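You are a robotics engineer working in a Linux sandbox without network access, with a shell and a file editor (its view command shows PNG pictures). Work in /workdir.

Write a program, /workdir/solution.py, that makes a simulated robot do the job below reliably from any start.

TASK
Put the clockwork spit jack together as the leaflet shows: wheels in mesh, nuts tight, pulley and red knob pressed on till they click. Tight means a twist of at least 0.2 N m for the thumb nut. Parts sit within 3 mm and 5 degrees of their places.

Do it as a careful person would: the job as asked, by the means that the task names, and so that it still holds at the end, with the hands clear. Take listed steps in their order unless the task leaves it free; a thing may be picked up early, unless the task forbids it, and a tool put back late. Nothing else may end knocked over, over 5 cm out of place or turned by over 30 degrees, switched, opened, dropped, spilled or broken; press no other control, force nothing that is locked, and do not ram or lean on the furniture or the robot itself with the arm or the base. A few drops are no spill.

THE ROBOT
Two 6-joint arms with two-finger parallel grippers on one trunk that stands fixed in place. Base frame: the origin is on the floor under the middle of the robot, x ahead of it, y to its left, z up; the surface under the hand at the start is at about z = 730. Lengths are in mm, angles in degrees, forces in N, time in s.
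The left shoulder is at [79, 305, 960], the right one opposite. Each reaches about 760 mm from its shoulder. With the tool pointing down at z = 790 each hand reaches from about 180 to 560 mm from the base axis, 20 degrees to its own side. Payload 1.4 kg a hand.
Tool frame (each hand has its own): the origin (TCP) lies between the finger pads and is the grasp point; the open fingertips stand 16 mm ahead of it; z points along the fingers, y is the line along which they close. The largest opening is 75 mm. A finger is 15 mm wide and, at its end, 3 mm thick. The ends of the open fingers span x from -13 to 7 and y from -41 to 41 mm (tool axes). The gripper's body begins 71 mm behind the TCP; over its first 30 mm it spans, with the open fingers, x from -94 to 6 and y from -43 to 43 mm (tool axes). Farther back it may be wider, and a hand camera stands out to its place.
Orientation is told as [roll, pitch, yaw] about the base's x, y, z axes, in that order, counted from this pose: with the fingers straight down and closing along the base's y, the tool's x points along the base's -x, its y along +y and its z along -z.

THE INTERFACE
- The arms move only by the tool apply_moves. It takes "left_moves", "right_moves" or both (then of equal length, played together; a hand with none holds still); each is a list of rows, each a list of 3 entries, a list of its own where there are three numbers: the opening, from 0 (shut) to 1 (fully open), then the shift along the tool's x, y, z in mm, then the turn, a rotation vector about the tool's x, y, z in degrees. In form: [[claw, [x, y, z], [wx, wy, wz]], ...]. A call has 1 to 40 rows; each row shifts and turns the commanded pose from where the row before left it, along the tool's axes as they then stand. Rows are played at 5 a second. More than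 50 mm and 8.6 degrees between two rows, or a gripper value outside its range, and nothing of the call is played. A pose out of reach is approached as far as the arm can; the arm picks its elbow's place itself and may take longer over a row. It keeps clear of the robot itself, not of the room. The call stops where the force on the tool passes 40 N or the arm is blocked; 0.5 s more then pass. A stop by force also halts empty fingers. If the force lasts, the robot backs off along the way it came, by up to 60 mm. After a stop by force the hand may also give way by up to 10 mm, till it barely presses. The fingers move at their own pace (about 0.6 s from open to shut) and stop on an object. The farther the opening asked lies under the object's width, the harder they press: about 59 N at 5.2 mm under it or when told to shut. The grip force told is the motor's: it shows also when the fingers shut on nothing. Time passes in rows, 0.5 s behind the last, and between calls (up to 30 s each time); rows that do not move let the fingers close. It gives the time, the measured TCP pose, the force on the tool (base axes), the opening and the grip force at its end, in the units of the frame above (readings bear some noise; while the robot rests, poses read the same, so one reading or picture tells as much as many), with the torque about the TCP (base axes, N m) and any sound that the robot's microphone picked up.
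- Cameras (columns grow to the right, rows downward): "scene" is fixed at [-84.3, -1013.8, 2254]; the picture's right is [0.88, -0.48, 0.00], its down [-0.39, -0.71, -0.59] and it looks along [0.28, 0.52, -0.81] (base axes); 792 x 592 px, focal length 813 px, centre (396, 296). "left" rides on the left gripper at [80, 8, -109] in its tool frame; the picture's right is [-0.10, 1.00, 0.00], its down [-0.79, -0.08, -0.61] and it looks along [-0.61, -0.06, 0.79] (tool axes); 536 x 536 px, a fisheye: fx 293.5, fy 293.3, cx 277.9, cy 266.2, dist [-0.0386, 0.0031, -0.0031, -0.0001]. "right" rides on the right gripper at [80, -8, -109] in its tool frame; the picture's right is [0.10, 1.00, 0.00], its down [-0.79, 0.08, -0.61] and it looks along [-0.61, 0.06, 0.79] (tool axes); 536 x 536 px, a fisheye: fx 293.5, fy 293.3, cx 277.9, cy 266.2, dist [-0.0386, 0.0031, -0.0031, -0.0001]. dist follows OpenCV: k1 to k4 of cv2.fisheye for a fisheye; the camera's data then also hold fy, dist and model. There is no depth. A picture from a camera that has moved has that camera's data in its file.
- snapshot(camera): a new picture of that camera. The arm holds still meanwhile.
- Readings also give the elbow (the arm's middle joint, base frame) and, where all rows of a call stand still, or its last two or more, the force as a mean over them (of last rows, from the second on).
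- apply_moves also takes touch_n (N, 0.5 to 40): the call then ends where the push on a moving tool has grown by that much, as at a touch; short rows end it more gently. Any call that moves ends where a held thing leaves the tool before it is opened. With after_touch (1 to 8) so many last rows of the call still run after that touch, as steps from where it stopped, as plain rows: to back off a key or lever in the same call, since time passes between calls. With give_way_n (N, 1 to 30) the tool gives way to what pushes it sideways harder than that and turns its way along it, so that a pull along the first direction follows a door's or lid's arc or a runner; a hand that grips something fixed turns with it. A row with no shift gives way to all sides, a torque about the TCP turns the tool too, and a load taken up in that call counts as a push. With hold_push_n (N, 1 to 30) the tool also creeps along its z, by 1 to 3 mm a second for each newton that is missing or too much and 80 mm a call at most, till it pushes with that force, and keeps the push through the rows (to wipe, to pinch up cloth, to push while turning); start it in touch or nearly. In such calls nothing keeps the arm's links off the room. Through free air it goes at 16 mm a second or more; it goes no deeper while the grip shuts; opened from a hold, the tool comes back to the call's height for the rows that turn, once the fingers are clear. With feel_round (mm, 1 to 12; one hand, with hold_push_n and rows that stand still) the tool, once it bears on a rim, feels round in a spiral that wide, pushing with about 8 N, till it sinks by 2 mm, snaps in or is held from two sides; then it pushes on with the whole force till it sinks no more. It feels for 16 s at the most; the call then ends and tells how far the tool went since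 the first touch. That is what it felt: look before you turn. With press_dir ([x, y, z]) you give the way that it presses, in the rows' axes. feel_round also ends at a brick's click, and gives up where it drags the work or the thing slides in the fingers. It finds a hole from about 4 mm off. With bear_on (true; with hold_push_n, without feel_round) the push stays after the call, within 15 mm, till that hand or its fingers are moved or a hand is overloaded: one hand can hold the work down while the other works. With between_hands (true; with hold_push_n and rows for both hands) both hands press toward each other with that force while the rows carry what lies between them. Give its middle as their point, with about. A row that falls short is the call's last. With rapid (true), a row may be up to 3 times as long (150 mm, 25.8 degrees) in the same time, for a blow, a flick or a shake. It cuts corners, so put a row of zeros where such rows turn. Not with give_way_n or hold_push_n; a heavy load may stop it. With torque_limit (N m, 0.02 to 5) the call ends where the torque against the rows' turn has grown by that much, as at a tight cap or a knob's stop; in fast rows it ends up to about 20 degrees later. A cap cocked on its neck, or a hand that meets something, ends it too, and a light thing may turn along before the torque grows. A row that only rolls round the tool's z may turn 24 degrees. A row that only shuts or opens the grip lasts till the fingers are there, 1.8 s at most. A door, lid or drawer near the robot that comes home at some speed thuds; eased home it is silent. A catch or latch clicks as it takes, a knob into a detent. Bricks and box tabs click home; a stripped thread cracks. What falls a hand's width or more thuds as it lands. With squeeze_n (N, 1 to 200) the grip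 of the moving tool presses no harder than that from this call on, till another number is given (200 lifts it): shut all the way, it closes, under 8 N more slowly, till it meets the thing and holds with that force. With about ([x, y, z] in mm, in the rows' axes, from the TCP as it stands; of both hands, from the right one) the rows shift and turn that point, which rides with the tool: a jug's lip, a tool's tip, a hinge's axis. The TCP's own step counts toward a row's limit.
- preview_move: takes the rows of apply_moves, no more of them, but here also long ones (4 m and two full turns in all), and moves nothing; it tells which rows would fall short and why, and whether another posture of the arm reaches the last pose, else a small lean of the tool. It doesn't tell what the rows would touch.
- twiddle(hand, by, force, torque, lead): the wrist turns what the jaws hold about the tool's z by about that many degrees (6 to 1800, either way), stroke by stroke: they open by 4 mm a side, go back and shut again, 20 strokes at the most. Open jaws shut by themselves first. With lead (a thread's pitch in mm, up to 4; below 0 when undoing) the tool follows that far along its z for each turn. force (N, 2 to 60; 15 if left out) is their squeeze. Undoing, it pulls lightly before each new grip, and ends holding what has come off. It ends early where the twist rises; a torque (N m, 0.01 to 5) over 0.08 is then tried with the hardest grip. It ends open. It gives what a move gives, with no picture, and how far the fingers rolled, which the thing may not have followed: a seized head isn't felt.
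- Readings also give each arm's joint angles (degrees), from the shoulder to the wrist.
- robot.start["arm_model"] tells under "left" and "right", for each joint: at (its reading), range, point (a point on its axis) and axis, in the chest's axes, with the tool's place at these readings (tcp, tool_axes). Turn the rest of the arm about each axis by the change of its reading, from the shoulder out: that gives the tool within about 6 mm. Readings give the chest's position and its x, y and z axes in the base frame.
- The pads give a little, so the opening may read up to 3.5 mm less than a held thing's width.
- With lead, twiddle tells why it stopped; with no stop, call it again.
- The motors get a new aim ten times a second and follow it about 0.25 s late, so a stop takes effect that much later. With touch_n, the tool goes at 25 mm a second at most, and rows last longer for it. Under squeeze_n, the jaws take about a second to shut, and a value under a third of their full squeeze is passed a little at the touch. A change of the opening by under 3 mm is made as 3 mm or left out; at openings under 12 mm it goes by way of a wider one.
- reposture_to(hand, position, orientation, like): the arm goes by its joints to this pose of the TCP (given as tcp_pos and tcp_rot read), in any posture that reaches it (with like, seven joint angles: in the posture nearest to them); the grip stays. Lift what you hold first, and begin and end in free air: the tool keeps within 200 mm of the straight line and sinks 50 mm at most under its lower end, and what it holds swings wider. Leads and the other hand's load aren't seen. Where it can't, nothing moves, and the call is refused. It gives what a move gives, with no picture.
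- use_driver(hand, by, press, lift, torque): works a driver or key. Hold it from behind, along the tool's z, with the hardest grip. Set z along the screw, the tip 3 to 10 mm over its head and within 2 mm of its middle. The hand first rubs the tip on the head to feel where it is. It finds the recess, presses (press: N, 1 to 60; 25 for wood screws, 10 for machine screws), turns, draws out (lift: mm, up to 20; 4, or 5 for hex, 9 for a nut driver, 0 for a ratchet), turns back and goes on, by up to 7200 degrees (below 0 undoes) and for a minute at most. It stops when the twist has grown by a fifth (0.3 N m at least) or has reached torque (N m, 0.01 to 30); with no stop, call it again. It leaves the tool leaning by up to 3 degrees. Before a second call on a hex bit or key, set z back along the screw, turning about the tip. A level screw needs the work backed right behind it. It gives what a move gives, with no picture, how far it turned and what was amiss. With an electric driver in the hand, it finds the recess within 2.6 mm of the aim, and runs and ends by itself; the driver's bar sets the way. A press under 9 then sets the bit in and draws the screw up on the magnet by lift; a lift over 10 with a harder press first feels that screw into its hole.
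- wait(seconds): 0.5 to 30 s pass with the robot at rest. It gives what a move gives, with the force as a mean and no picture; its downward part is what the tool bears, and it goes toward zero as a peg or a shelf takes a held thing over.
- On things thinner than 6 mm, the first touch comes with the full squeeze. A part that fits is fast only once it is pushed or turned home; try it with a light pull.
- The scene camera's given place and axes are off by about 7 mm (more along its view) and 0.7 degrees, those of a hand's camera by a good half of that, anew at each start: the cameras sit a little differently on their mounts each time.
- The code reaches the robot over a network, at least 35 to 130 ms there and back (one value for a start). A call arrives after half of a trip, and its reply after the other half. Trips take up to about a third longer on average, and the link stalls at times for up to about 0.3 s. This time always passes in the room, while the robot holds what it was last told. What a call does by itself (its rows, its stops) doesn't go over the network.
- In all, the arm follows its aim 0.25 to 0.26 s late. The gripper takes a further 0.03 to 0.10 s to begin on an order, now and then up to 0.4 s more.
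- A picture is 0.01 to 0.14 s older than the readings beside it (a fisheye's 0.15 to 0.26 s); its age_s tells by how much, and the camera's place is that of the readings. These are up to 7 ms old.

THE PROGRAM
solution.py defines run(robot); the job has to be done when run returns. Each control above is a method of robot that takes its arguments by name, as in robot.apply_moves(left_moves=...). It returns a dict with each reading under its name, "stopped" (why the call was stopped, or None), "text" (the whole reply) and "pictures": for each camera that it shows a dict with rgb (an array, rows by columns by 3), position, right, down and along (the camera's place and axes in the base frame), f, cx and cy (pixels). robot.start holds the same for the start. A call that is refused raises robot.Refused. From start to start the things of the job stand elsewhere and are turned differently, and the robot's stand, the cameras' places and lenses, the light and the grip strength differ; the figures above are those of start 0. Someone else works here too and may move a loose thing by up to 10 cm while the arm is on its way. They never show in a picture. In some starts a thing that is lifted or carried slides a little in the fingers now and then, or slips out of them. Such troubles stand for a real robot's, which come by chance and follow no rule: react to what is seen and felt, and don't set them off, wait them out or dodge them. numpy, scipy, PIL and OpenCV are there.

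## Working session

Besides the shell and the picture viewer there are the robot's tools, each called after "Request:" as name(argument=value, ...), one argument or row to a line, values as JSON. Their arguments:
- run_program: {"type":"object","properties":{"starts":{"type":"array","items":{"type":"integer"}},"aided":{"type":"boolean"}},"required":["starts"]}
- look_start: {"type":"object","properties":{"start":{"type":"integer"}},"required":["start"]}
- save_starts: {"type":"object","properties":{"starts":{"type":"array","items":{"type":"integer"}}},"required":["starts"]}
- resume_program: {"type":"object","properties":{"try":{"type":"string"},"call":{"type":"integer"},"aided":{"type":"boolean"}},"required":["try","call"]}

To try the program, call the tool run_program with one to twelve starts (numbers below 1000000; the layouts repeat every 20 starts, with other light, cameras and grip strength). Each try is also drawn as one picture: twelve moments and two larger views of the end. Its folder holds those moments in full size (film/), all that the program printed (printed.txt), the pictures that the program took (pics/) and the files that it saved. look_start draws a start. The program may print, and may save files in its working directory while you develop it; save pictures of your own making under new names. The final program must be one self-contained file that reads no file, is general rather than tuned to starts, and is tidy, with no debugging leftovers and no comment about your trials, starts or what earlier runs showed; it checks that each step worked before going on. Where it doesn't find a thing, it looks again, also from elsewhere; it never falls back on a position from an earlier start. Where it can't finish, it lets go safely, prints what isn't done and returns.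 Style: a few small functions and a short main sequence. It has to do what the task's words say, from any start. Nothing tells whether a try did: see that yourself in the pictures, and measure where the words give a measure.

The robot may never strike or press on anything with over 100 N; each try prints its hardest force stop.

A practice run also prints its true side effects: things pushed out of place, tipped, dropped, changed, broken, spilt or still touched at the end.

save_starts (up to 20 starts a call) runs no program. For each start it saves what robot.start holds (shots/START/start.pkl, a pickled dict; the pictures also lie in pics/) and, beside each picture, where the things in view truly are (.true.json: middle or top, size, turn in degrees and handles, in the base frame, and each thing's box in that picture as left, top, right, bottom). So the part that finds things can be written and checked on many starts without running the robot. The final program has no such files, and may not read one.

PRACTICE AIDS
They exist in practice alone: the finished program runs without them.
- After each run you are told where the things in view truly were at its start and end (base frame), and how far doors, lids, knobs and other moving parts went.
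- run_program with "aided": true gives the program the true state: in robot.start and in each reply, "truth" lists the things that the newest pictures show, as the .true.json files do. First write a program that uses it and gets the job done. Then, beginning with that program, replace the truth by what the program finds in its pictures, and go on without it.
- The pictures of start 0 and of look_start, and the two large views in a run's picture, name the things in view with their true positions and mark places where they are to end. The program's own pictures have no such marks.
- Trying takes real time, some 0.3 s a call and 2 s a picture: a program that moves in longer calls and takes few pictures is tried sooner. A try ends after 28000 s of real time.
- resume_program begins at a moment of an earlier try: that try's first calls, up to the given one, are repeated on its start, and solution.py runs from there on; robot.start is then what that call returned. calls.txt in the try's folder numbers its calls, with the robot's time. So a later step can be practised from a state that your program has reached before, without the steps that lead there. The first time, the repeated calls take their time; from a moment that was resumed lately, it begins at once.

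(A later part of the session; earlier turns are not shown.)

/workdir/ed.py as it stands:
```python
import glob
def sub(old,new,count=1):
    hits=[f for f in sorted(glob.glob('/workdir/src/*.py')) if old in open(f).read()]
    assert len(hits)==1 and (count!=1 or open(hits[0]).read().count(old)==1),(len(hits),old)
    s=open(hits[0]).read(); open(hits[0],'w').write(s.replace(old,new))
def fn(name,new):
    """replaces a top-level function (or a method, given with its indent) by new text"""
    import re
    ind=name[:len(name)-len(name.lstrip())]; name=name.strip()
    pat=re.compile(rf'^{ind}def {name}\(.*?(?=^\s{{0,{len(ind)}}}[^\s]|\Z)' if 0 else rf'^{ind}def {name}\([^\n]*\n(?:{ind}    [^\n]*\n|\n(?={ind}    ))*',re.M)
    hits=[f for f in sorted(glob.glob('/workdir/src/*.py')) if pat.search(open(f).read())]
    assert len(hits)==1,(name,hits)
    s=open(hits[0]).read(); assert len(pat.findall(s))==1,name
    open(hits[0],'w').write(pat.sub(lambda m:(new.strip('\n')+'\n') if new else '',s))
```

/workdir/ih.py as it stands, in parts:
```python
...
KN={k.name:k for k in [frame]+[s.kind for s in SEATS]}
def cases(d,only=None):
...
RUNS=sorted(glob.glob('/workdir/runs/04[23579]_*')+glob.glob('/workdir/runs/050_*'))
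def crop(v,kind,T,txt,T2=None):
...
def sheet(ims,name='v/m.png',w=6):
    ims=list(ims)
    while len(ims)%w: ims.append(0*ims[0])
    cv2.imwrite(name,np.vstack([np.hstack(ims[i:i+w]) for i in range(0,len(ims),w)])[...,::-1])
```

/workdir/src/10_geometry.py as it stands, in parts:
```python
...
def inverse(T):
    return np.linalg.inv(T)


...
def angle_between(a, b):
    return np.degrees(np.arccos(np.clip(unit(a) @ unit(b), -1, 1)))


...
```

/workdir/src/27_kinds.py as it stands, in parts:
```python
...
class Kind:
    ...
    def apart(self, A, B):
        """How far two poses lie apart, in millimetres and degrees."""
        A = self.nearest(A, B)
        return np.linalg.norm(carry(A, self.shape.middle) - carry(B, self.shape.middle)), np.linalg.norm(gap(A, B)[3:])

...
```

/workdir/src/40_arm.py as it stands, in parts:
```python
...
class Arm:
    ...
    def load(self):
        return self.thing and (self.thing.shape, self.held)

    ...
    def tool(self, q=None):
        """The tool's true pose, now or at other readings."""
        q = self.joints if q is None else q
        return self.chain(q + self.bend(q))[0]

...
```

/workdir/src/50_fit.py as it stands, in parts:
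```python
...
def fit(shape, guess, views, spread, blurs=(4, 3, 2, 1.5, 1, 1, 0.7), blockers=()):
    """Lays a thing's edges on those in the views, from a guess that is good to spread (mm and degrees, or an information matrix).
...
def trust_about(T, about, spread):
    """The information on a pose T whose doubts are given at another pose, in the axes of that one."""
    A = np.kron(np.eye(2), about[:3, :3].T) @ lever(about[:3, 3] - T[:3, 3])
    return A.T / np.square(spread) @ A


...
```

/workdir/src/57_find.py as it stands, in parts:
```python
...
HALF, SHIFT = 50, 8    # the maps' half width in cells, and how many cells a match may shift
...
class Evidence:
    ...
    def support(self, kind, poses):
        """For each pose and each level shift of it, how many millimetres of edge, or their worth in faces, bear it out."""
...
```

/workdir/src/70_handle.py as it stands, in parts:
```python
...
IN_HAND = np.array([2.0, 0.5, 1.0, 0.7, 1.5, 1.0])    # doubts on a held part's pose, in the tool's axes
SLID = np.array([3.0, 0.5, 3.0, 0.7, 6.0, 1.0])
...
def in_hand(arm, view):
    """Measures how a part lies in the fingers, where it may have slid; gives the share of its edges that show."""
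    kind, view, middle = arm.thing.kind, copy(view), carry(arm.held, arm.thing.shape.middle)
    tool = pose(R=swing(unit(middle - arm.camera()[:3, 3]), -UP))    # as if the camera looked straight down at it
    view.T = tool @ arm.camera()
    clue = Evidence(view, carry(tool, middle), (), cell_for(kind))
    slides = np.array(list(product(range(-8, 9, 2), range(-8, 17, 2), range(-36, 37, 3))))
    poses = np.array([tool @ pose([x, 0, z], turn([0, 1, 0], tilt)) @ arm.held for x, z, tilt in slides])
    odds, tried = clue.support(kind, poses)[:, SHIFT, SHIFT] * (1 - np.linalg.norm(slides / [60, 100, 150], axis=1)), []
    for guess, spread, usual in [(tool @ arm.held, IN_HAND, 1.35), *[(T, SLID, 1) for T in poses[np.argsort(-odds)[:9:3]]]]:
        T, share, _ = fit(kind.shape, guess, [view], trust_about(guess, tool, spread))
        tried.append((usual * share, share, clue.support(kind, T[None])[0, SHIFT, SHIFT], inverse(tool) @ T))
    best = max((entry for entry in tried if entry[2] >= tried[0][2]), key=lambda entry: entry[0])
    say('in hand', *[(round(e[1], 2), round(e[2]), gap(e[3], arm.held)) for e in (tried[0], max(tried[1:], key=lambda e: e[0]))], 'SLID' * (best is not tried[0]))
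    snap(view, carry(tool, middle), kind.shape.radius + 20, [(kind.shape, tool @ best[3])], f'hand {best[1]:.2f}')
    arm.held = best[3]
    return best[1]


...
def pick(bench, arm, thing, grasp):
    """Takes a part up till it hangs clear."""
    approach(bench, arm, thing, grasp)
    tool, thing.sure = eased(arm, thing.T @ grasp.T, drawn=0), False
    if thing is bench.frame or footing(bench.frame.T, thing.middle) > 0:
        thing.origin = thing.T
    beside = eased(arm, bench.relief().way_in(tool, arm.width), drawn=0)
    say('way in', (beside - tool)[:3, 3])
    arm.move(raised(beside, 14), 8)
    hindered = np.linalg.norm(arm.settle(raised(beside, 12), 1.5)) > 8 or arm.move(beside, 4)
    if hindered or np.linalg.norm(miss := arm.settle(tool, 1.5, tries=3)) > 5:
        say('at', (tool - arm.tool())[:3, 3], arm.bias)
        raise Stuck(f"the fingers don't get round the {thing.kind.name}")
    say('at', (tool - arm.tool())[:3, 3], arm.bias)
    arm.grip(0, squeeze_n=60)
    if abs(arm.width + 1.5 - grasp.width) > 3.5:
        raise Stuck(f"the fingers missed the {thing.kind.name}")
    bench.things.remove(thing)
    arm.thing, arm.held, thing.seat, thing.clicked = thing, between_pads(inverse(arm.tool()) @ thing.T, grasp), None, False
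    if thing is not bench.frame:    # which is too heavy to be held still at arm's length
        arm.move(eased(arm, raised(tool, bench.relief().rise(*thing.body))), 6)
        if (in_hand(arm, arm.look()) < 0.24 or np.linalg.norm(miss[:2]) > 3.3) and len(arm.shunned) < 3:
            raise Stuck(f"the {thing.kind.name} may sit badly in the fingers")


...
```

```bash
cd /workdir && cat src/57_find.py src/65_plan.py
```

```text
# ---------------------------------------------------------------- telling the parts apart

# For each stuff, the mean of its tints against the mat's, and their spread.
TINTS = np.array([[(0.01, 0.66, -0.94, 1.8), (0.04, 0.17, 0.42, 0.7)], [(0.03, 0.04, -0.56, 2.1), (0.03, 0.10, 0.35, 0.6)],
                  [(0.05, 0.06, -1.70, 2.0), (0.08, 0.14, 0.37, 0.7)], [(-0.04, -0.19, -1.5, 1.3), (0.03, 0.06, 0.45, 0.7)],
                  [(0.48, 0.47, -1.28, 2.1), (0.10, 0.15, 0.30, 0.6)], [(0.11, 0.46, -0.99, 2.2), (0.04, 0.14, 0.42, 0.7)],
                  [(0.10, 0.44, -0.49, 1.4), (0.03, 0.06, 0.29, 0.6)], [(0.85, 0.06, -1.11, 2.4), (0.22, 0.09, 0.39, 0.6)],
                  [(0.00, 0.01, -0.10, 0.8), (0.02, 0.04, 0.25, 0.35)], [(0.11, 0.32, -0.42, 0.85), (0.04, 0.05, 0.24, 0.35)]], np.float32)
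HALF, SHIFT = 50, 8    # the maps' half width in cells, and how many cells a match may shift
FACE_AREA = 8.0        # square millimetres of face that count like one millimetre of edge


def white_of(views, mat):
    """The mat's tints in the pictures of one camera."""
    points = carry(mat.T, [[x, y, 0] for x in range(-110, 111, 20) for y in range(-430, 431, 20)])
    tints = np.concatenate([sample(view.tints(), view.project(points)[None])[0][view.sees(points)] for view in views])
    return np.median(tints, 0) * np.float32([1, 1, 1, 0])


@lru_cache(40)
def stuffs_in(view):
    """For every other pixel, how much speaks for each stuff, from -1 to 1; last, how likely it isn't mat or table."""
    tints = (view.tints() - view.arm.white)[::2, ::2]
    odds = np.dstack([1 / np.prod((1 + ((tints - mean) / spread) ** 2 / 5) ** 3 * spread, 2) for mean, spread in TINTS])
    odds /= odds.sum(2, keepdims=True)
    parts = odds[..., :MAT].sum(2)
    odds[..., STEEL] += 0.06 * odds[..., [WOOD, BEECH, BRONZE]].sum(2)    # it may mirror the table
    clues = np.dstack([np.clip(np.log(odds[..., :MAT] + 1e-6) / 2.5 + 1, -1, 1), parts])
    return (100 * clues).astype(np.int8)


def pick_out(image, pixels):
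    column, row = np.clip(pixels.round().astype(int), 0, len(image) - 1).transpose(-1, *range(pixels.ndim - 1))
    return image[row, column]


def clutter(views, grid, bodies):
    """How surely something besides the bodies stands on each point of a level grid."""
    points = grid[:, :, None] + np.outer([-6, 6, 20, 34, 44], UP)
    pixels, votes, voters = np.indices((268, 268)).T.reshape(-1, 2) * 2.0, 0, 0
    for view in views:
        free = view.sees(view.eye + 900 * view.rays(pixels), bodies[1:]).reshape(268, 268).astype(np.uint8)
        column, row = (view.trace(*bodies[0], spacing=1.5)[1] / 2).round().astype(int).T
        free[row, column] = 0
        at = view.project(points) / 2
        weight = pick_out(cv2.erode(free, np.ones((5, 5))), at) * np.clip((400 - np.linalg.norm(points - view.eye, axis=-1)) / 100, 0, 1)
        votes, voters = votes + weight * pick_out(stuffs_in(view)[..., -1], at) / 100, voters + weight
    share = cv2.GaussianBlur(votes, (0, 0), 1.2) / (cv2.GaussianBlur(voters, (0, 0), 1.2) + 0.5)
    return cv2.GaussianBlur(np.maximum(share.max(2), 1.3 * share.mean(2)), (0, 0), 1)


def directions(step):
    """Unit vectors all round, about so many degrees apart."""
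    tilts = np.linspace(0, 180, 2 * round(90 / step) + 1)
    return np.array([turn(UP, azimuth) @ turn([0, 1, 0], tilt)[:, 2] for tilt in tilts
                     for azimuth in np.linspace(0, 360, int(360 / step * np.sin(np.radians(tilt))) + 1, endpoint=False)])


SIGHTS = directions(14)


@cache
def attitudes(kind):
    """The axes that a part may have, closely enough for a first match."""
    period = 30 if kind is ratchet else 360 // len(kind.spins)
    standing = [turn(UP, yaw) for yaw in range(0, period, 5 if period > 10 else 10)]
    lowest = 0.75 if kind is bridge else 1 if kind.heavy else -2 if kind.flip is None else -0.1    # that its axis may point
    ways = [way for way in directions(8 if kind.shape.radius > 22 else 12)[1:] if way[2] > lowest]
    yaws = range(0, period, 6 if kind.heavy else 20 if period > 30 else 10)
    return np.array(standing + [swing(UP, way) @ turn(UP, yaw) for way in ways for yaw in yaws], np.float32)


@cache
def looks(kind):
    """From each of the SIGHTS: points on a part's edges and faces, the edges' directions, the faces' stuffs, and what each counts."""
    shape, found = kind.shape, []
    for way in SIGHTS:
        eye, step = shape.middle + 300 * way, shape.radius / 12
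        points, along = shape.outline(np.eye(4), eye, step)
        shown = shape.cast(np.eye(4), eye, unit(points - eye))[0] > np.linalg.norm(points - eye, axis=1) - 0.8
        rays = unit(shape.middle + (np.indices((25, 25, 1)).T.reshape(-1, 3) - [12, 12, 0]) @ swing(UP, way).T * step - eye)
        depth, stuff = shape.cast(np.eye(4), eye, rays)
        edge, face = (np.flatnonzero(ok)[np.linspace(0, ok.sum() - 1, count).astype(int)] for ok, count in ((shown, 56), (stuff >= 0, 28)))
        found.append((np.vstack([points[edge], eye + rays[face] * depth[face, None]]), along[edge], stuff[face],
                      [shown.sum() * step / 56, (stuff >= 0).sum() * step ** 2 / 28 / FACE_AREA]))
    return [np.array(column, np.float32) for column in zip(*found)]


class Evidence:
    """What speaks in a view for edges in eight directions and for each stuff, on a level plane round a centre."""

    def __init__(self, view, centre, blockers, cell=1.6):
        self.eye, self.centre, self.cell = view.eye.astype(np.float32), centre, cell
        picture, grid = top_view(view, centre[:2] - (HALF + 0.25) * cell, centre[:2] + (HALF - 0.5) * cell, centre[2], cell / 2)
        slopes, grid, angles = slopes_of(picture), grid[::2, ::2] + [cell / 4, cell / 4, 0], np.arange(8) * np.pi / 4
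        across = np.maximum(2 * slopes @ np.float32([np.cos(angles), -np.sin(angles)]) - np.linalg.norm(slopes, axis=2, keepdims=True), 0)
        edges = cv2.resize(cv2.GaussianBlur(across / (across + 3.5 ** 2), (0, 0), 0.9), grid.shape[:2], interpolation=cv2.INTER_AREA)
        edges = 2 * (edges - 0.7 * cv2.GaussianBlur(edges, (0, 0), 2.5)) - 0.2
        maps, depth = np.dstack([60 * edges, 0.6 * pick_out(stuffs_in(view), view.project(grid) / 2)[..., :MAT]]), 1.2
        if any(shape.cast(T, centre, -UP[None])[0][0] < np.inf for shape, T in blockers):    # on top of them, only the unexplained counts
            maps, depth = np.where(self.explained(view, grid, blockers), np.minimum(maps, 0), maps), 0.97
        maps *= view.sees((view.eye + depth * (grid - view.eye)).reshape(-1, 3), blockers).reshape(*grid.shape[:2], 1)
        self.windows = sliding_window_view(maps.transpose(2, 0, 1).astype(np.int8, order="C"), (2 * SHIFT + 1,) * 2, (1, 2))

    def explained(self, view, grid, bodies):
        """Which edges and stuffs the bodies themselves put on the maps."""
        depths, stuffs = np.array([shape.cast(T, view.eye, unit(grid - view.eye).reshape(-1, 3)) for shape, T in bodies]).transpose(1, 0, 2)
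        stuff = np.take_along_axis(stuffs, depths.argmin(0)[None], 0).reshape(*grid.shape[:2], 1)
        known = np.dstack([np.zeros((*grid.shape[:2], 8)), stuff == np.arange(MAT)])
        for shape, T in bodies:
            points, along = shape.outline(T, view.eye, self.cell / 2)
            cells, ways = (column[view.sees(points, bodies)] for column in self.place(points, along))
            known[cells[:, :1] + SHIFT, cells[:, 1:] + SHIFT, (ways[:, None] + [-1, 0, 1]) % 8] = 1
        return cv2.dilate(known, np.ones((3, 3))) > 0

    def place(self, points, along):
        """The windows in which points show, and the ways in which edges run that go along these directions at the first of them."""
        rays = points - self.eye
        slant = rays[..., :2] / (rays[..., 2:] + 1e-6)
        cells = (self.eye[:2] + slant * (self.centre[2] - self.eye[2]) - self.centre[:2]) / self.cell + (HALF - SHIFT + 0.5)
        along = along[..., :2] - slant[..., :along.shape[-2], :] * along[..., 2:]
        ways = np.round(np.arctan2(along[..., 1], along[..., 0]) * 8 / np.pi) % 8
        return np.clip(cells, 0, 2 * (HALF - SHIFT) - 1).astype(int), ways.astype(int)

    def support(self, kind, poses):
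        """For each pose and each level shift of it, how many millimetres of edge, or their worth in faces, bear it out."""
        poses = poses.astype(np.float32)
        sights = (np.einsum("nji,nj->ni", poses[:, :3, :3], self.eye - poses[:, :3, 3]) - kind.shape.middle) @ SIGHTS.T
        points, along, stuff, worth = (column[sights.argmax(1)] for column in looks(kind))
        cells, ways = self.place(carry_all(poses, points), along @ poses[:, :3, :3].transpose(0, 2, 1))
        parts = np.split(self.windows[np.c_[ways, 8 + stuff.astype(int)], cells[..., 0], cells[..., 1]], [ways.shape[1]], 1)
        return sum(part.sum(1, dtype=np.int16) * (worth[:, k, None, None] / 60) for k, part in enumerate(parts))


def cell_for(kind):
    return max(1.6, kind.shape.radius / 32)


def matches(kind, R, floors, clues):
    """The best few poses of a part that has one of the axes R and rests on one of the floors, with their support by the clues."""
    poses = np.tile(np.eye(4, dtype=np.float32), (len(floors), len(R), 1, 1))
    poses[..., :3, :3], poses[..., :2, 3] = R, clues[0].centre[:2] - (R @ kind.shape.middle)[:, :2]
    poses[..., 2, 3] = np.subtract.outer(floors, (R[:, 2] @ kind.shape.corners.T).min(1))
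    poses, scores = poses.reshape(-1, 4, 4), 0
    for k, clue in enumerate(clues):
        scores = scores + np.concatenate([clue.support(kind, part) for part in np.array_split(poses, len(poses) // 300 + 1)])
        best = np.argsort(-scores.max((1, 2)))[:max(30, len(poses) // (4 if k else 1))]
        poses, scores = poses[best], scores[best]
    shifts = np.transpose(np.unravel_index(scores.reshape(len(poses), -1).argmax(1), scores.shape[1:])) - SHIFT
    poses[:, :2, 3] += shifts * clues[0].cell
    return poses.astype(float), scores.max((1, 2)) / len(clues)


def recognise(kind, R, centre, floors, views, blockers):
    """How much speaks for a part near the centre, and its likeliest pose; R are the axes to begin from."""
    clues, guesses, best = [Evidence(view, centre, blockers, cell_for(kind)) for view in views], [], (0.0, None)
    for T in matches(kind, R, floors, clues)[0][:150]:
        if all((np.array(kind.apart(T, other)) > (3, 20)).any() or upright(T, 1) != upright(other, 1) for other in guesses):
            guesses.append(T)
    for guess in guesses[:5] + [T for T in guesses[5:] if upright(T, 1)][:1]:
        tilt = 0.3 if abs(guess[2, 2]) > 0.9998 else 8 if len(views) > 1 else 2
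        T, share, _ = fit(kind.shape, guess, views, np.array([3, 3, 0.7 + tilt / 10, tilt, tilt, 8]), (3, 2, 1.5, 1, 1, 1), blockers)
        borne = np.mean([clue.support(kind, T[None])[0, SHIFT, SHIFT] for clue in clues])
        usual = 1.15 if upright(guess, 1) else 1 if T[2, 2] > -0.3 or kind.flip is not None else 0.9
        best = max(best, (share * borne * usual, kind.nearest(T, guess)), key=lambda b: b[0])
    return best


def best_views(views, point, count=6):
    """The views that show a point nearest and from the most sides."""
    around = point + 22 * np.vstack([np.eye(3), -np.eye(3)])
    merits = {view: view.sees(around).mean() ** 2 / np.linalg.norm(view.eye - point) ** 2 for view in views}
    chosen = []
    while len(chosen) < count and max(merits.values(), default=0) > 450 ** -2:
        chosen.append(max(merits, key=merits.get))
        merits = {view: merit * min(1, 0.5 + angle_between(view.eye - point, chosen[-1].eye - point) / 60)
                  for view, merit in merits.items() if view not in chosen}
    return chosen
# ---------------------------------------------------------------- choosing grasps

Stop = namedtuple("Stop", "poses extra rise final")    # poses to put a part in next, and what each costs from there on
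TO_WRIST = unit(np.array([-44.0, 0, -215]))    # a push along this line doesn't bend the wrist
REGRASP = 4.0    # what one more move costs
FREE = 55        # the least radius of a free spot
SITE = np.array([310, 0])    # where both hands work with ease
LEDGES = [(ARBOR[0] - 20, 0, PLATE + 23.5), (15, 0, DECK), (-88, 13, DECK)]    # on the barrel and on the bridge


def hardship(arm, relief, grasps, poses, rise, pushed=False, least=-1.0):
    """How awkward each of the grasps is with the part at each of the poses."""
    tools = poses[None] @ np.array([grasp.T for grasp in grasps])[:, None]
    cost = np.full(tools.shape[:2], np.inf)
    for width in {grasp.width for grasp in grasps}:
        ok = np.array([grasp.width == width for grasp in grasps])[:, None] & (tools[..., 2, 2] < -0.3) & (np.abs(tools[..., 2, 1]) < 0.55)
        ok[ok] = carry_all(tools[ok], WRIST.corners[::2])[..., 2].min(1) > TABLE_TOP + 6
        ease = np.minimum(arm.ease(tools[ok]), arm.ease(pose([0, 0, rise]) @ tools[ok]) + 2)
        ok[ok] = ease > 4
        ease, tool = ease[ease > 4], tools[ok]
        room = relief.hand_room(tool, width + GAPS[0])
        room[room < 1] = np.maximum(room[room < 1], np.minimum(relief.hand_room(tool[room < 1], width + GAPS[-1]), 2) / 2 - 0.5)
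        aslant = (25 if pushed else 1) * (1 - (tool[:, 2, :3] @ TO_WRIST) ** 2)
        cramped = 2 / np.maximum(room, 1) + 3 * np.maximum(1 - room, 0)
        cost[ok] = np.where(room >= least, (12 / ease) ** 2 + cramped + aslant + 8 * tool[:, 2, 1] ** 2, np.inf)
    return cost + sum(REGRASP * (np.linalg.norm((tools - T) * [1, 1, 1, 0.02], axis=(2, 3)) < 0.7) for T in arm.shunned)


def taking(bench, relief, kind, poses):
    """For each arm and grasp: what it costs to take a part at the best of some poses that are all the same, and that pose."""
    cost = np.concatenate([hardship(arm, relief, kind.grasps, poses, 25) for arm in bench.arms])
    return cost.min(1) + np.tile([grasp.flaw for grasp in kind.grasps], 2), poses[cost.argmin(1)]


def leaving(bench, relief, kind, stop):
    """For each arm and grasp, what it costs to put a part at a stop."""
    return np.concatenate([hardship(arm, relief, kind.grasps, stop.poses, stop.rise, stop.final) + stop.extra for arm in bench.arms]).min(1)


def resting(shape, spot, R):
    """The pose in which a thing with these axes touches down with its middle over the spot."""
    middle = R @ shape.middle
    return pose([spot[0] - middle[0], spot[1] - middle[1], spot[2] - (shape.corners @ R[2]).min()], R)


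def rests(bench, thing, spots, lying, risk=0.0):
    """Stops on the spots: upright or nearly; if lying, also as the part lies now, and a disc on its edge."""
    kind, yaws, relief = thing.kind, [turn(UP, yaw) for yaw in range(0, 360, 30)], bench.relief(without=thing)
    axes = yaws[:max(1, 12 // len(kind.spins))]
    if lying:
        axes = axes + [yaw @ thing.T[:3, :3] for yaw in yaws if not upright(thing.T, 40)]
        axes = axes + [yaw @ ON_EDGE for yaw in yaws if kind.lean and thing.T[2, 2] < -0.5]
    for spot, R in product(spots, axes):
        tilts = [tilt for tilt in (0, -15, 15, -30, 30) if abs(tilt) <= kind.lean]
        spins = [spin for spin in kind.spins[:, :3, :3] if R[2, 2] > 0.7 or abs((R @ spin)[2, 1]) < 0.3 or len(kind.spins) < 5]
        poses = [resting(kind.shape, spot, R @ spin @ turn([0, 1, 0], tilt)) for tilt in tilts for spin in spins]
        if kind.shape.radius < FREE or relief.room(raised(poses[0], 8.5)[None], kind.shape.skin(5.0))[0] >= 8:
            yield Stop(np.array(poses), np.repeat(risk + (spot[2] < MAT_TOP - 1) + np.abs(tilts) / 10, len(spins)), 25, False)


def free_spots(bench, thing):
    """Level places with room round them, handy for either arm: on the mat, where parts show best, and on the table."""
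    top, half = bench.relief(without=thing).tops[0].reshape(Relief.SIZE)[::3, ::3], max(FREE, round(0.65 * thing.shape.radius))
    places = np.dstack([np.stack(np.indices(top.shape), -1) * 3.0 + Relief.LOW, top])
    on_table = (np.abs(carry(inverse(bench.mat.T), places)[..., :2]) < TABLE_HALF - half - 20).all(-1)
    window = cv2.getStructuringElement(cv2.MORPH_ELLIPSE, (2 * (half // 3) + 1,) * 2)
    free = on_table & (cv2.dilate(top, window) - cv2.erode(top, window) < 1) & (np.linalg.norm(places[..., :2] - SITE, axis=2) > 230)
    floors = [places[free & (np.abs(top - height) < 1)] for height in (MAT_TOP, TABLE_TOP)]
    return [floor[np.linalg.norm((floor[:, :2] - [330, y]) * [1, 0.6], axis=1).argmin()]
            for floor in floors if len(floor) for y in (280, -280)]


def ledges(bench, thing):
    """Free places on the jack, where a slim part can be stood up with the hand far aslant."""
    relief, foot = bench.relief(thing), thing.shape.corners[thing.shape.corners[:, 2] < 16]
    spots = carry(bench.frame.T, LEDGES)
    return [spot for spot in spots
            if relief.room(pose(spot + UP)[None], foot)[0] > 0 > relief.room(pose(spot - UP)[None], np.zeros((1, 3)))[0]]


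def plan(bench, thing, goal):
    """The arm and grasp that begin the easiest way to bring a part to the goal, and the stops on such ways."""
    kind, stops = thing.kind, [goal]
    first, starts = taking(bench, bench.relief(), kind, thing.T @ kind.twins)
    relief = bench.relief(without=thing)
    onward = leaving(bench, relief, kind, goal)
    if (first + onward).min() > 2.2 * REGRASP and kind is not frame:
        stages = [*rests(bench, thing, free_spots(bench, thing), True), *rests(bench, thing, ledges(bench, thing), False, REGRASP)]
        puts = [leaving(bench, relief, kind, stop) for stop in stages]
        takes = [taking(bench, relief, kind, stop.poses[stop.extra == stop.extra.min()])[0] for stop in stages]
        for _ in range(3):
            further = [REGRASP + (take + onward).min() for take in takes]
            onward = np.min([onward] + [put + cost for put, cost in zip(puts, further)], 0)
        stops += [stop._replace(extra=stop.extra + cost) for stop, cost in zip(stages, further)]
    best = np.argmin(first + onward)
    say('plan', kind.name, round(angle_between(thing.T[:3, 2], UP)), 'cost', first[best].round(1), onward[best].round(1), len(stops))
    if not np.isfinite(first[best] + onward[best]):
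        thing.sure = False
        raise Stuck(f"no grasp brings the {kind.name} to its place")
    thing.T = starts[best]
    return bench.arms[best // len(kind.grasps)], kind.grasps[best % len(kind.grasps)], stops


def next_stop(bench, arm, stops):
    """The best of the stops for a part as it lies in the hand, and its pose there."""
    grasp, relief = Grasp(inverse(arm.held), round(arm.width + 1), 0), bench.relief()
    costs = [hardship(arm, relief, [grasp], stop.poses, stop.rise, stop.final, -3)[0] + stop.extra for stop in stops]
    stop, cost = min(zip(stops, costs), key=lambda pair: pair[1].min())
    say('next', stop.final, cost.min().round(1), round(angle_between(stop.poses[cost.argmin()][:3, 2], UP)))
    if not np.isfinite(cost.min()):
        raise Stuck(f"the {arm.thing.kind.name} can't be put down as it is held")
    arm.wish = stop.poses[cost.argmin()] @ grasp.T
    return stop, stop.poses[cost.argmin()]
```

```bash
cd /workdir && cat > _e.py <<'EOF'
from ed import *
sub('''    for guess, spread, usual in [(tool @ arm.held, IN_HAND, 1.35), *[(T, SLID, 1) for T in poses[np.argsort(-odds)[:9:3]]]]:
        T, share, _ = fit(kind.shape, guess, [view], trust_about(guess, tool, spread))
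        tried.append((usual * share, share, clue.support(kind, T[None])[0, SHIFT, SHIFT], inverse(tool) @ T))
''','''    for guess, spread, usual in [(tool @ arm.held, IN_HAND, 1.35), *[(T, SLID, 1) for T in poses[np.argsort(-odds)[:9:3]]]]:
        T, share, _ = fit(kind.shape, guess, [view], trust_about(guess, tool, spread))
        usual /= 1 + (angle_between(T[:3, 2], (tool @ arm.held)[:3, 2]) / 45) ** 2
        tried.append((usual * share, share, clue.support(kind, T[None])[0, SHIFT, SHIFT], inverse(tool) @ T))
''')
EOF
python3 _e.py; cat > _t3.py <<'EOF'
from ih import *
import dev,sys,time
k=int(sys.argv[1]); out=[]; last=[None]
dev.say=lambda *a:last.__setitem__(0,a)
for d in RUNS[k::2]:
    for tag,arm,v in cases(d):
        prior=arm.held.copy(); t=time.time(); sh=dev.in_hand(arm,v)
        out.append((tag,arm.thing.kind.name,v.first,prior,v.old,arm.held,sh,last[0][-1]=='SLID',last[0][1][0]))
pickle.dump(out,open(f'v/in{k}.pkl','wb')); print(len(out),time.time()-t)
EOF
export OMP_NUM_THREADS=1 OPENBLAS_NUM_THREADS=1; ls -d runs/04[23579]_* runs/050_* | wc -l; (time timeout 560 python3 _t3.py 0) 2>&1 | tail -5 & (sleep 1; timeout 560 python3 _t3.py 1) 2>&1 | tail -3; wait
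```

```text
36
694 0.24202919006347656
705 0.24663424491882324

real	2m56.668s
user	2m46.387s
sys	0m6.870s
```

```bash
cd /workdir && cat > _t4.py <<'EOF'
from ih import *
import collections
R=sum((pickle.load(open(f'v/in{k}.pkl','rb')) for k in (0,1)),[])
by=collections.defaultdict(list); show=[]
for tag,k,first,prior,old,new,sh,slid,sh0 in R:
    by[k].append(sh)
    d=KN[k].apart(old,new)
    if d[0]>2.5 or d[1]>5 or sh<.24: show.append((tag,k,first,sh,slid,sh0,np.round(d,1),np.round(KN[k].apart(prior,new),1),old,new))
for k,v in by.items(): print(k,len(v),np.percentile(v,[0,5,25,50]).round(2).tolist())
print(len(show),collections.Counter(s[1] for s in show))
show=[s for s in show if s[1]!='frame']; ims={}
for d in RUNS:
    run=d.split('/')[-1].replace('_start',':'); ss={s[0]:s for s in show if s[0].startswith(run+':')}
    for tag,arm,v in cases(d,[int(t.split(':')[2]) for t in ss]) if ss else []:
        s=ss[tag]; ims[tag]=crop(v,KN[s[1]],arm.tool()@s[9],f'{tag}\n{s[3]:.2f} {s[5]:.2f} '+'slid'*int(s[4])+' 1st'*s[2]+f'\n{s[6]}',arm.tool()@s[8])
L=[ims[s[0]] for s in sorted(show,key=lambda s:s[3])]
for i in range(0,len(L),30): sheet(L[i:i+30],f'v/s{i//30}.png')
print(len(L))
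EOF
python3 _t4.py
```

```text
ratchet 80 [0.12, 0.23, 0.3, 0.34]
frame 38 [0.18, 0.2, 0.53, 0.63]
spring barrel 73 [0.29, 0.34, 0.38, 0.45]
large wheel 76 [0.27, 0.35, 0.4, 0.45]
small wheel 73 [0.29, 0.3, 0.36, 0.4]
fly 76 [0.28, 0.33, 0.39, 0.45]
pillar 271 [0.3, 0.39, 0.48, 0.54]
bridge 92 [0.09, 0.37, 0.5, 0.54]
thumb nut 247 [0.32, 0.41, 0.55, 0.61]
pawl 75 [0.17, 0.29, 0.37, 0.4]
key 92 [0.33, 0.37, 0.48, 0.55]
pulley 71 [0.36, 0.41, 0.48, 0.53]
bell 67 [0.35, 0.46, 0.56, 0.64]
red knob 68 [0.44, 0.5, 0.63, 0.71]
46 Counter({'pillar': 15, 'frame': 8, 'thumb nut': 7, 'pawl': 6, 'ratchet': 5, 'bridge': 4, 'red knob': 1})
38
```

View /workdir/v/s0.png

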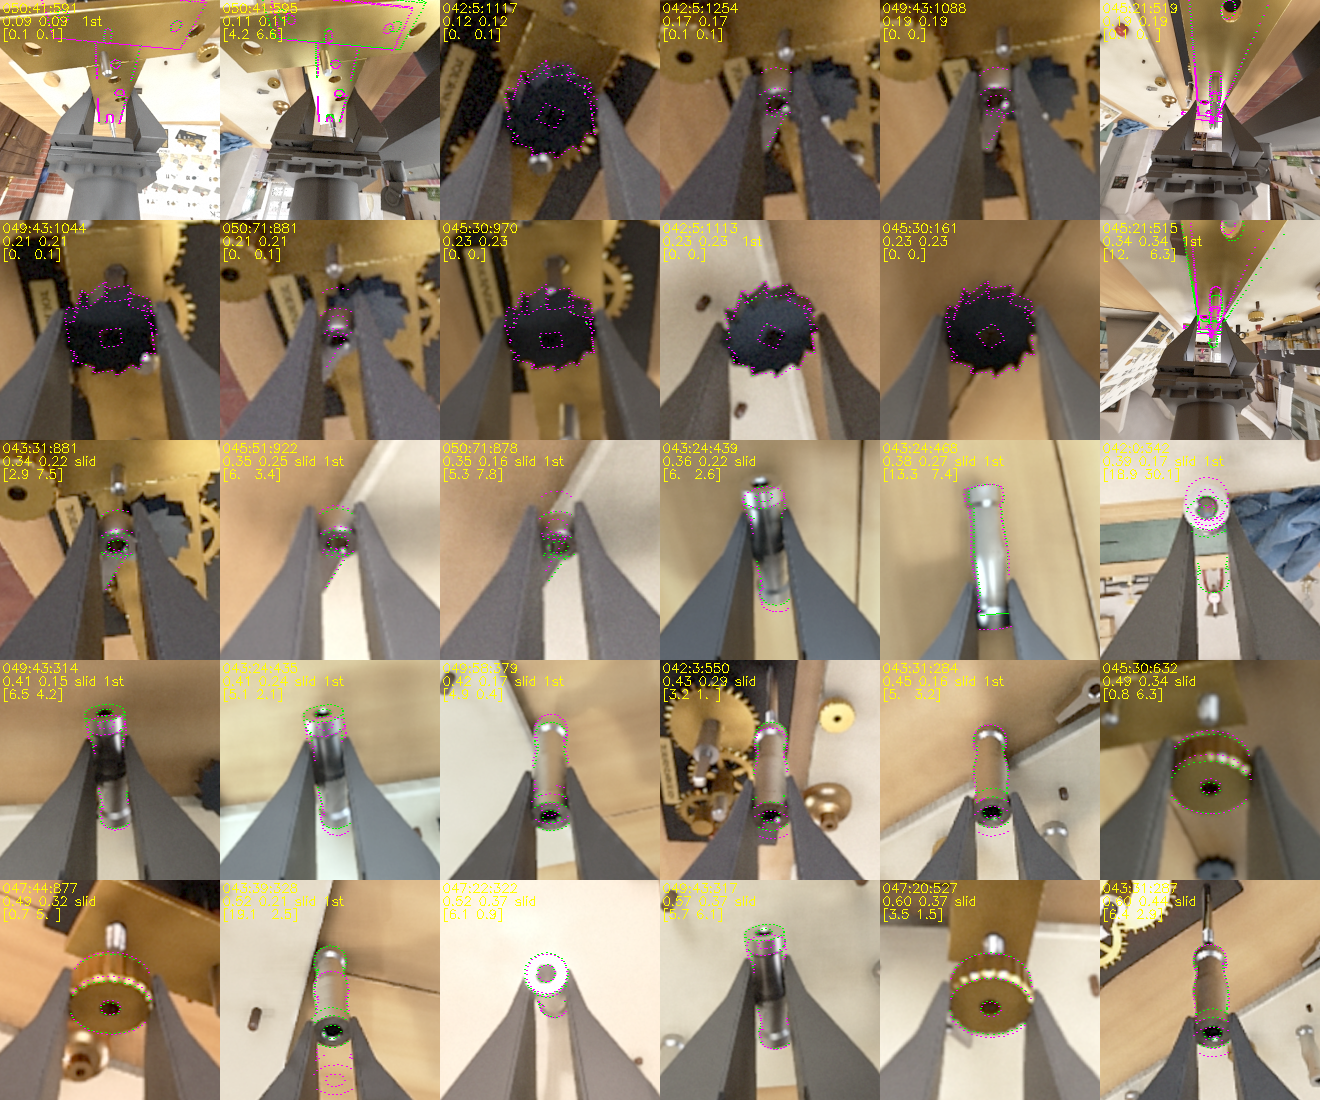

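View /workdir/v/s1.png

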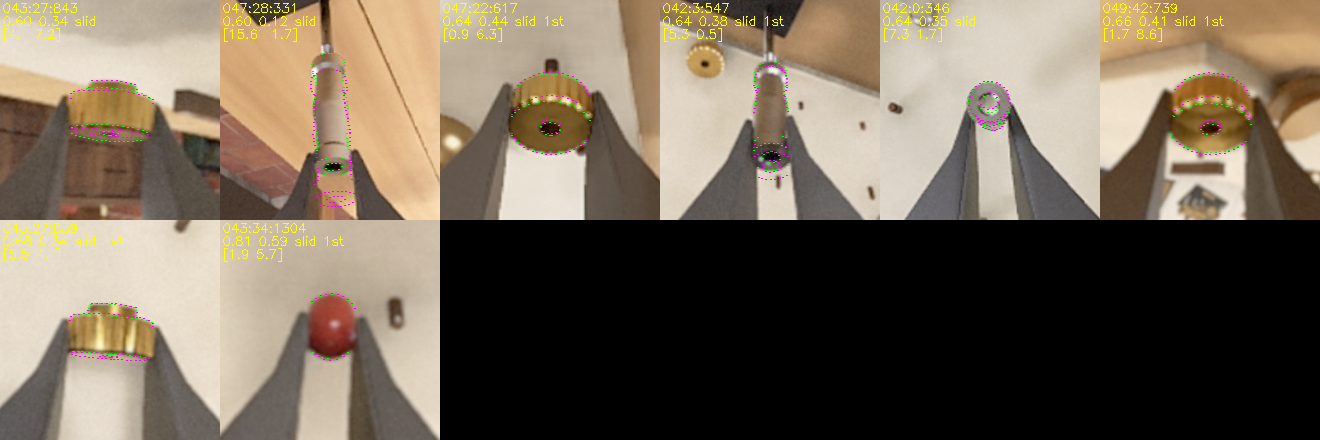

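```bash
cd /workdir && sed -i 's/in_hand(arm, arm.look()) < 0.24 or/in_hand(arm, arm.look()) < 0.2 or/' src/70_handle.py && . ./l.sh; grep -n "##" runs/050_start41/log.txt | sed -n '1,400p' | awk -F'[][]' '$2>=425 && $2<=600' | cut -c1-170 | head -70; cat src/60_bench.py
```

```text
523:[427] ## jack 0.62 [-0.4 -0.4  0.1 -0.4 -0.1 -0.1]
524:[427] ## height pillar 1 [(0.42, 0.1), (0.41, 4.1), (0.42, 5.6), (0.17, 9.9), (0.2, 11.4)] [ 0.2  0.1  0.1 -0.3  0.1  0.1]
525:[427] ## ===== s7 clock 920.2 cpu 128 MB 409 08:14
526:[427] ## plan bridge 0 cost 4.2 8.4 14
532:[433] ## approach bridge right 792 [ 0.1 -3.1 -0.5 -0.1 -0.2 -0.1] 37.3 [-16.4   0.2  12.1] [-0.3  0.  -0.9]
533:[433] ## way in [0. 0. 0.]
539:[438] ## at [-1.4 -0.4 -1.8] [-0.  -0.4  1.3 -0.7 -0.  -0. ]
542:[441] ## in hand (652, array([ 0.4, -0.1,  0.1, -0.7, -0.2, -0.4])) (643, array([ 0.2, -0.1,  0.7, -0.6,  0.1, -0.4])) 
543:[441] ## next True 8.5 0
544:[441] ## next True 8.5 0
548:[444] ## TROUBLE the bridge has slipped out of the fingers
560:[459] ## review key 0
561:[459] ## review pulley 135
562:[459] ## review thumb nut 61
563:[459] ## review thumb nut 109
564:[459] ## review thumb nut 54
565:[459] ## review pawl 46
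566:[459] ## review red knob 21
567:[459] ## found key 86 [502.2 -26.5 746.9] 105
648:[575] ## review bell 168
649:[575] ## review pulley 126
650:[575] ## review ratchet 55
651:[575] ## review thumb nut 79
652:[575] ## review thumb nut 112
653:[575] ## review thumb nut 55
654:[575] ## review pawl 54
655:[575] ## review red knob 17
656:[575] ## review key 83
657:[575] ## found bridge 71 [416.5 -56.  776.6] 0
658:[575] ## plan bridge 0 cost 1.8 0.4 1
664:[581] ## approach bridge right 275 [10.4  3.   0.2 -0.  -0.  -4.3] 37.3 [-23.3   0.2   6.9] [ 0.2  0.  -1. ]
665:[581] ## way in [0. 0. 0.]
673:[588] ## at [0.4 0.7 1. ] [-0.1 -0.2 -0.   0.2 -0.   0. ]
676:[591] ## in hand (34, array([-0.5, -0.2, -1.1,  0.1, -0.8,  0.4])) (69, array([ -7.2,  -0. ,  -2. ,  -0. , -16.9,  -0.5])) 
677:[591] ## next True 0.4 0
678:[591] ## next True 0.4 0
682:[595] ## in hand (27, array([-1.1, -0.3, -0.5,  0.1, -0.7,  0.1])) (76, array([-7.1, -0. ,  2.4, -0.1, -7.3,  0.2])) SLID
683:[595] ## jack 0.32 [ 1.7  0.6  0.3 -0.1  0.1  0.1]
689:[600] ## tap [0. 0.] 0.0 [ 0.4  0.7 -8.4] [-0.5 -0.3 -3.2] 655.08
# ---------------------------------------------------------------- what stands where, and ways round it

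STRIDE = np.array([0.22, 0.22, 0.2, 0.16, 0.14, 0.13])    # rows for each degree of a joint
SAFE_HEIGHT = 822    # over any loose part
GAPS = np.array([14, 10, 7])    # by how much the fingers may open wider than a part


class Thing:
    def __init__(self, shape, T, kind=None):
        self.shape, self.T, self.kind, self.seat, self.sure = shape, T, kind, None, False
        self.clicked, self.origin = False, None    # origin is where it last lay off the jack

    @property
    def middle(self):
        return carry(self.T, self.shape.middle)

    @property
    def bottom(self):
        return carry(self.T, self.shape.corners)[:, 2].min()

    @property
    def top(self):
        return carry(self.T, self.shape.corners)[:, 2].max()

    @property
    def body(self):
        return self.shape, self.T


class Relief:
    """The height of whatever stands on each square millimetre of the table, also as if all things were fatter."""
    FAT, LOW, SIZE = np.array([0, 1, 2, 3, 5, 8, 12, 20], np.float32), np.array([150, -800]), np.array([750, 1600])

    def __init__(self, things):
        top = np.full(self.SIZE, TABLE_TOP, np.float32)
        for thing in things:
            points = carry(thing.T, thing.shape.skin(1.0 if thing.shape.radius < 200 else 2.0))
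            np.maximum.at(top.reshape(-1), self.cells(points), points[:, 2])
        top, self.tops = cv2.morphologyEx(top, cv2.MORPH_CLOSE, np.ones((5, 5))), []
        for grown in range(int(self.FAT[-1]) + 1):
            self.tops += [top.reshape(-1)] * (grown in self.FAT)
            top = cv2.dilate(top, cv2.getStructuringElement(cv2.MORPH_RECT if grown % 5 in (1, 3) else cv2.MORPH_CROSS, (3, 3)))

    def cells(self, points):
        i, j = (np.clip(points[..., k] - (self.LOW[k] - 0.5), 0, self.SIZE[k] - 1).astype(np.int32) for k in (0, 1))
        return i * self.SIZE[1] + j

    def room(self, poses, points):
        """How far the points keep off everything, at each of the poses."""
        rooms = []
        for part in np.array_split(poses.astype(np.float32), len(poses) // 200 + 1):
            placed = carry_all(part, points.astype(np.float32))
            cells = self.cells(placed)
            rooms.append(np.max([np.minimum((placed[..., 2] - top[cells]).min(1), fat) for top, fat in zip(self.tops, self.FAT)], 0))
        return np.concatenate(rooms)

    def hand_room(self, poses, opening, load=None):
        """The same for a hand with its load, which is a shape and its pose in the tool's axes."""
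        tips, rest = hand_points(round(opening))
        if load:
            tips = np.vstack([tips, carry(load[1], load[0].skin(4.0))])
        return np.minimum(self.room(poses, tips), self.room(poses, rest) - 5)

    def opening_at(self, tool, width):
        """How wide to open the fingers round a part so as to leave them most room."""
        return max(np.minimum(width + GAPS, 75), key=lambda opening: self.hand_room(tool[None], opening)[0] + opening / 8)

    def way_in(self, tool, opening):
        """The pose beside a grasp at which the open fingers come down with most room."""
        along = unit(tool[:3, 1] * [1, 1, 0])
        offsets = np.array([a * np.cross(UP, along) + b * along for a, b in product((0, -4, 4), (0, -2, 2))])
        rooms = self.hand_room(np.array([pose(offset + 4 * UP) @ tool for offset in offsets]), opening)
        return pose(offsets[np.argmax(np.minimum(rooms, 5) - np.linalg.norm(offsets, axis=1) / 3)]) @ tool

    def rise(self, shape, T):
        """How far a thing at this pose has to go up to hang clear of everything."""
        points = carry(T, shape.skin(2.0))
        return max(20, (self.tops[2][self.cells(points)] - points[:, 2]).max() + 8)


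@cache
def hand_points(opening):
    """Close-set points on the fingers' ends, and wide-set ones on the rest of the hand."""
    backs = [np.linspace([-26, side * (opening / 2 + 4), -12.6], [-92, side * (opening / 2 + 12), -62], 10) for side in (1, -1)]
    fine, coarse = fingers(opening).skin(3.5), np.vstack([fingers(opening).skin(9.0), WRIST.skin(16.0), *backs])
    return fine[fine[:, 2] > -14], coarse[(coarse[:, 2] < -14) & (coarse[:, 2] > -200)]


def footing(T, point):
    """How far a point lies outside the frame's plate, with the frame at T."""
    return np.linalg.norm(np.maximum(np.abs(carry(inverse(T), point)[:2]) - FRAME.corners.max(0)[:2], 0))


def eased(arm, T, drawn=1):
    """T, or where the arm can't reach it the nearest pose that leans outward and, unless told not to, is drawn in."""
    outward = unit((T[:3, 3] - arm.base) * [1, 1, 0])
    tries = np.array([nudged(T, np.r_[-k * drawn * outward, np.cross(outward, UP) * k / 2]) for k in range(0, 80, 4)])
    return tries[np.argmax(arm.ease(tries) > 1)]


class Bench:
    """The robot's picture of the table."""

    def __init__(self, robot):
        self.arms = [Arm(robot, "left"), Arm(robot, "right")]
        self.mat, self.frame = Thing(MAT_SHAPE, pose([490, 0, MAT_TOP])), Thing(FRAME, None, frame)
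        self.things, self.known = [Thing(UNSEEN, pose())], (None, None)
        self.lost, self.in_vain = {}, 0    # where a part of each kind went missing, and how many searches have failed

    @property
    def seated(self):
        return [thing for thing in self.things if thing.seat]

    @property
    def loose(self):
        return [thing for thing in self.things if not thing.seat and thing is not self.frame]

    @property
    def missing(self):
        """The kinds of which not all parts have been found."""
        needed, found = [seat.kind for seat in SEATS], [thing.kind for thing in self.things]
        return [kind for kind in dict.fromkeys(needed) if found.count(kind) < needed.count(kind)]

    def bodies_near(self, point, without=None, reach=110):
        return [t.body for t in self.things if t is not without and np.linalg.norm(t.middle - point) < reach + t.shape.radius]

    def floors(self, point):
        """The heights of what a part may rest on there."""
        if footing(self.frame.T, point) == 0:
            relief, around = self.relief(), point + list(product(range(-12, 13, 4), range(-12, 13, 4), [0]))
            tops, counts = np.unique(np.round(relief.tops[0][relief.cells(around)] / 5) * 5, return_counts=True)
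            return list(tops[np.argsort(-counts)[:4]])
        outside = (np.abs(carry(inverse(self.mat.T), point)[:2]) - MAT_SHAPE.corners.max(0)[:2]).max()
        return [MAT_TOP] * int(outside < 20) + [TABLE_TOP] * int(outside > -30)

    def jack(self, without=None):
        """The frame and what sits on it, as one shape."""
        return Shape(*[thing.shape.placed(inverse(self.frame.T) @ thing.T) for thing in [self.frame, *self.seated] if thing is not without])

    def move_jack(self, T):
        shift = T @ inverse(self.frame.T)
        for thing in [self.frame, *self.seated]:
            thing.T = shift @ thing.T

    def relief(self, without=None):
        things = [self.mat, Thing(LEAFLET, self.mat.T), Thing(PLATFORM, pose())] + [t for t in self.things if t is not without]
        mark = b"".join(t.T.tobytes() for t in things)
        if self.known[0] != mark:
            self.known = mark, Relief(things)
        return self.known[1]

    def route(self, arm, goal, opening):
        """A free path of joint angles to the goal: straight if it is near, else over the top."""
        relief, ends = self.relief(), np.array([arm.tool(), goal])
        outline = np.vstack([fingers(75).corners, *([carry(arm.held, arm.thing.shape.corners)] if arm.thing else [])])
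        safe, tight = SAFE_HEIGHT * (np.linalg.norm(gap(*ends)[:2]) > 50), relief.hand_room(ends, opening, arm.load) - 1.0
        perch, best = pose(arm.base + [330, 0, 40], leaning(0, 25)), (-np.inf, None)
        stride = STRIDE * (1 + (arm.thing.kind.weight / 12 if arm.thing else 0))
        for between, height in product(([], [perch]), (safe, 840, 870, 900, 930, 970)):
            try:
                over = [eased(arm, raised(T, max(0, height - carry(T, outline)[:, 2].min()))) for T in ends]
                stops = [arm.joints, *arm.line(over[0], start=ends[0])][:1 if over[0][2, 3] < ends[0, 2, 3] + 1 else None]
                stops += [arm.solve(T) for T in between + over[1:]]
                stops += arm.line(goal, start=over[1]) if over[1][2, 3] > goal[2, 3] + 1 else []
            except Stuck:
                continue
            path = [q for a, b in zip(stops, stops[1:]) for q in np.linspace(a, b, int(np.abs(b - a) @ stride) + 2)[1:]]
            poses = np.array([arm.tool(q) for a, b in zip(stops[:1] + path, path) for q in ((2 * a + b) / 3, (a + 2 * b) / 3, b)])
            aside = np.linalg.norm((poses[:, None] - ends)[:, :, :2] * [40, 40, 40, 1], axis=(2, 3))
            room = relief.hand_room(poses, opening, arm.load)
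            spare = (room - np.minimum((tight + 0.3 * aside).min(1), 14)).min()    # only near its ends may the way be as tight as they are
            if spare >= 0:
                return path
            if room.min() >= min(*tight, 2):
                best = max(best, (spare, path), key=lambda pair: pair[0])
        say('route', tight, round(best[0], 1))
        if best[1] is None:
            raise Stuck("there is no free way for the hand")
        return best[1]

    def travel(self, arm, goal, opening=None):
        arm.bias = 0.3 * arm.bias
        arm.anchor()
        for rise in 0, 30, 60:
            if rise:
                say('TROUBLE travel', gap(arm.tool(), goal))
                arm.relax()
                arm.move(eased(arm, raised(arm.tool(), rise)), 10)
            path = self.route(arm, goal, max(arm.width, opening or 0))
            if arm.thing is self.frame:    # in one call, since a stretched arm that pauses under this load counts as blocked
                path = path[::-(len(path) // 33 + 1)][::-1]
            arm.follow(path + path[-1:] * 3, None if opening is None else opening / 75, free=True)
            if np.linalg.norm(gap(arm.tool(), goal) * [1, 1, 1, 3, 3, 3]) < 25:
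                return
        raise Stuck("the arm doesn't get to its place")

    def park(self, arm):
        """Takes a hand out of the other's way, if it isn't there."""
        side = np.sign(arm.base[1])
        goal = pose([300, side * 470, 930], leaning(side * 20, 10))
        if np.linalg.norm(gap(arm.tool(), goal)) > 30:
            self.travel(arm, goal)

    def go(self, arm, goal, opening=None):
        """Takes a hand to the goal through free air."""
        self.park(self.arms[arm is self.arms[0]])
        self.travel(arm, goal, opening)

    def look_at(self, arm, target, offset, roll=0):
        """A list with a picture of the target, taken as near as can be to the place that lies off it by offset; empty if there is none."""
        inward, poses, costs = unit((arm.base - target) * [1, 1, 0]), [], []
        for pull, rise, twist, aside in product(range(0, 161, 40), (0, 40, 80), range(-120, 121, 30), (5, 20, 35)):
            eye = target + offset + pull * inward + rise * UP
            R = leaning(heading(-inward) + twist, 0)
            R = swing(R @ turn([0, 1, 0], aside - 36)[:, 2], unit(target - eye)) @ R
            poses.append(pose(eye - R @ arm.lens[:3, 3], R))
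            costs.append(pull + 1.5 * rise + abs(aside - 20) + abs(twist - roll) / 3)
        poses, ease = np.array(poses), arm.ease(np.array(poses))
        order = [k for k in np.argsort(costs + 400 / np.maximum(ease, 1)) if ease[k] > 6][:60]
        for T in poses[order][self.relief().hand_room(poses[order], 75) > 11][:5] if order else []:
            with suppress(Stuck):
                self.go(arm, T, opening=75)
                return [arm.look()]
        return []
```

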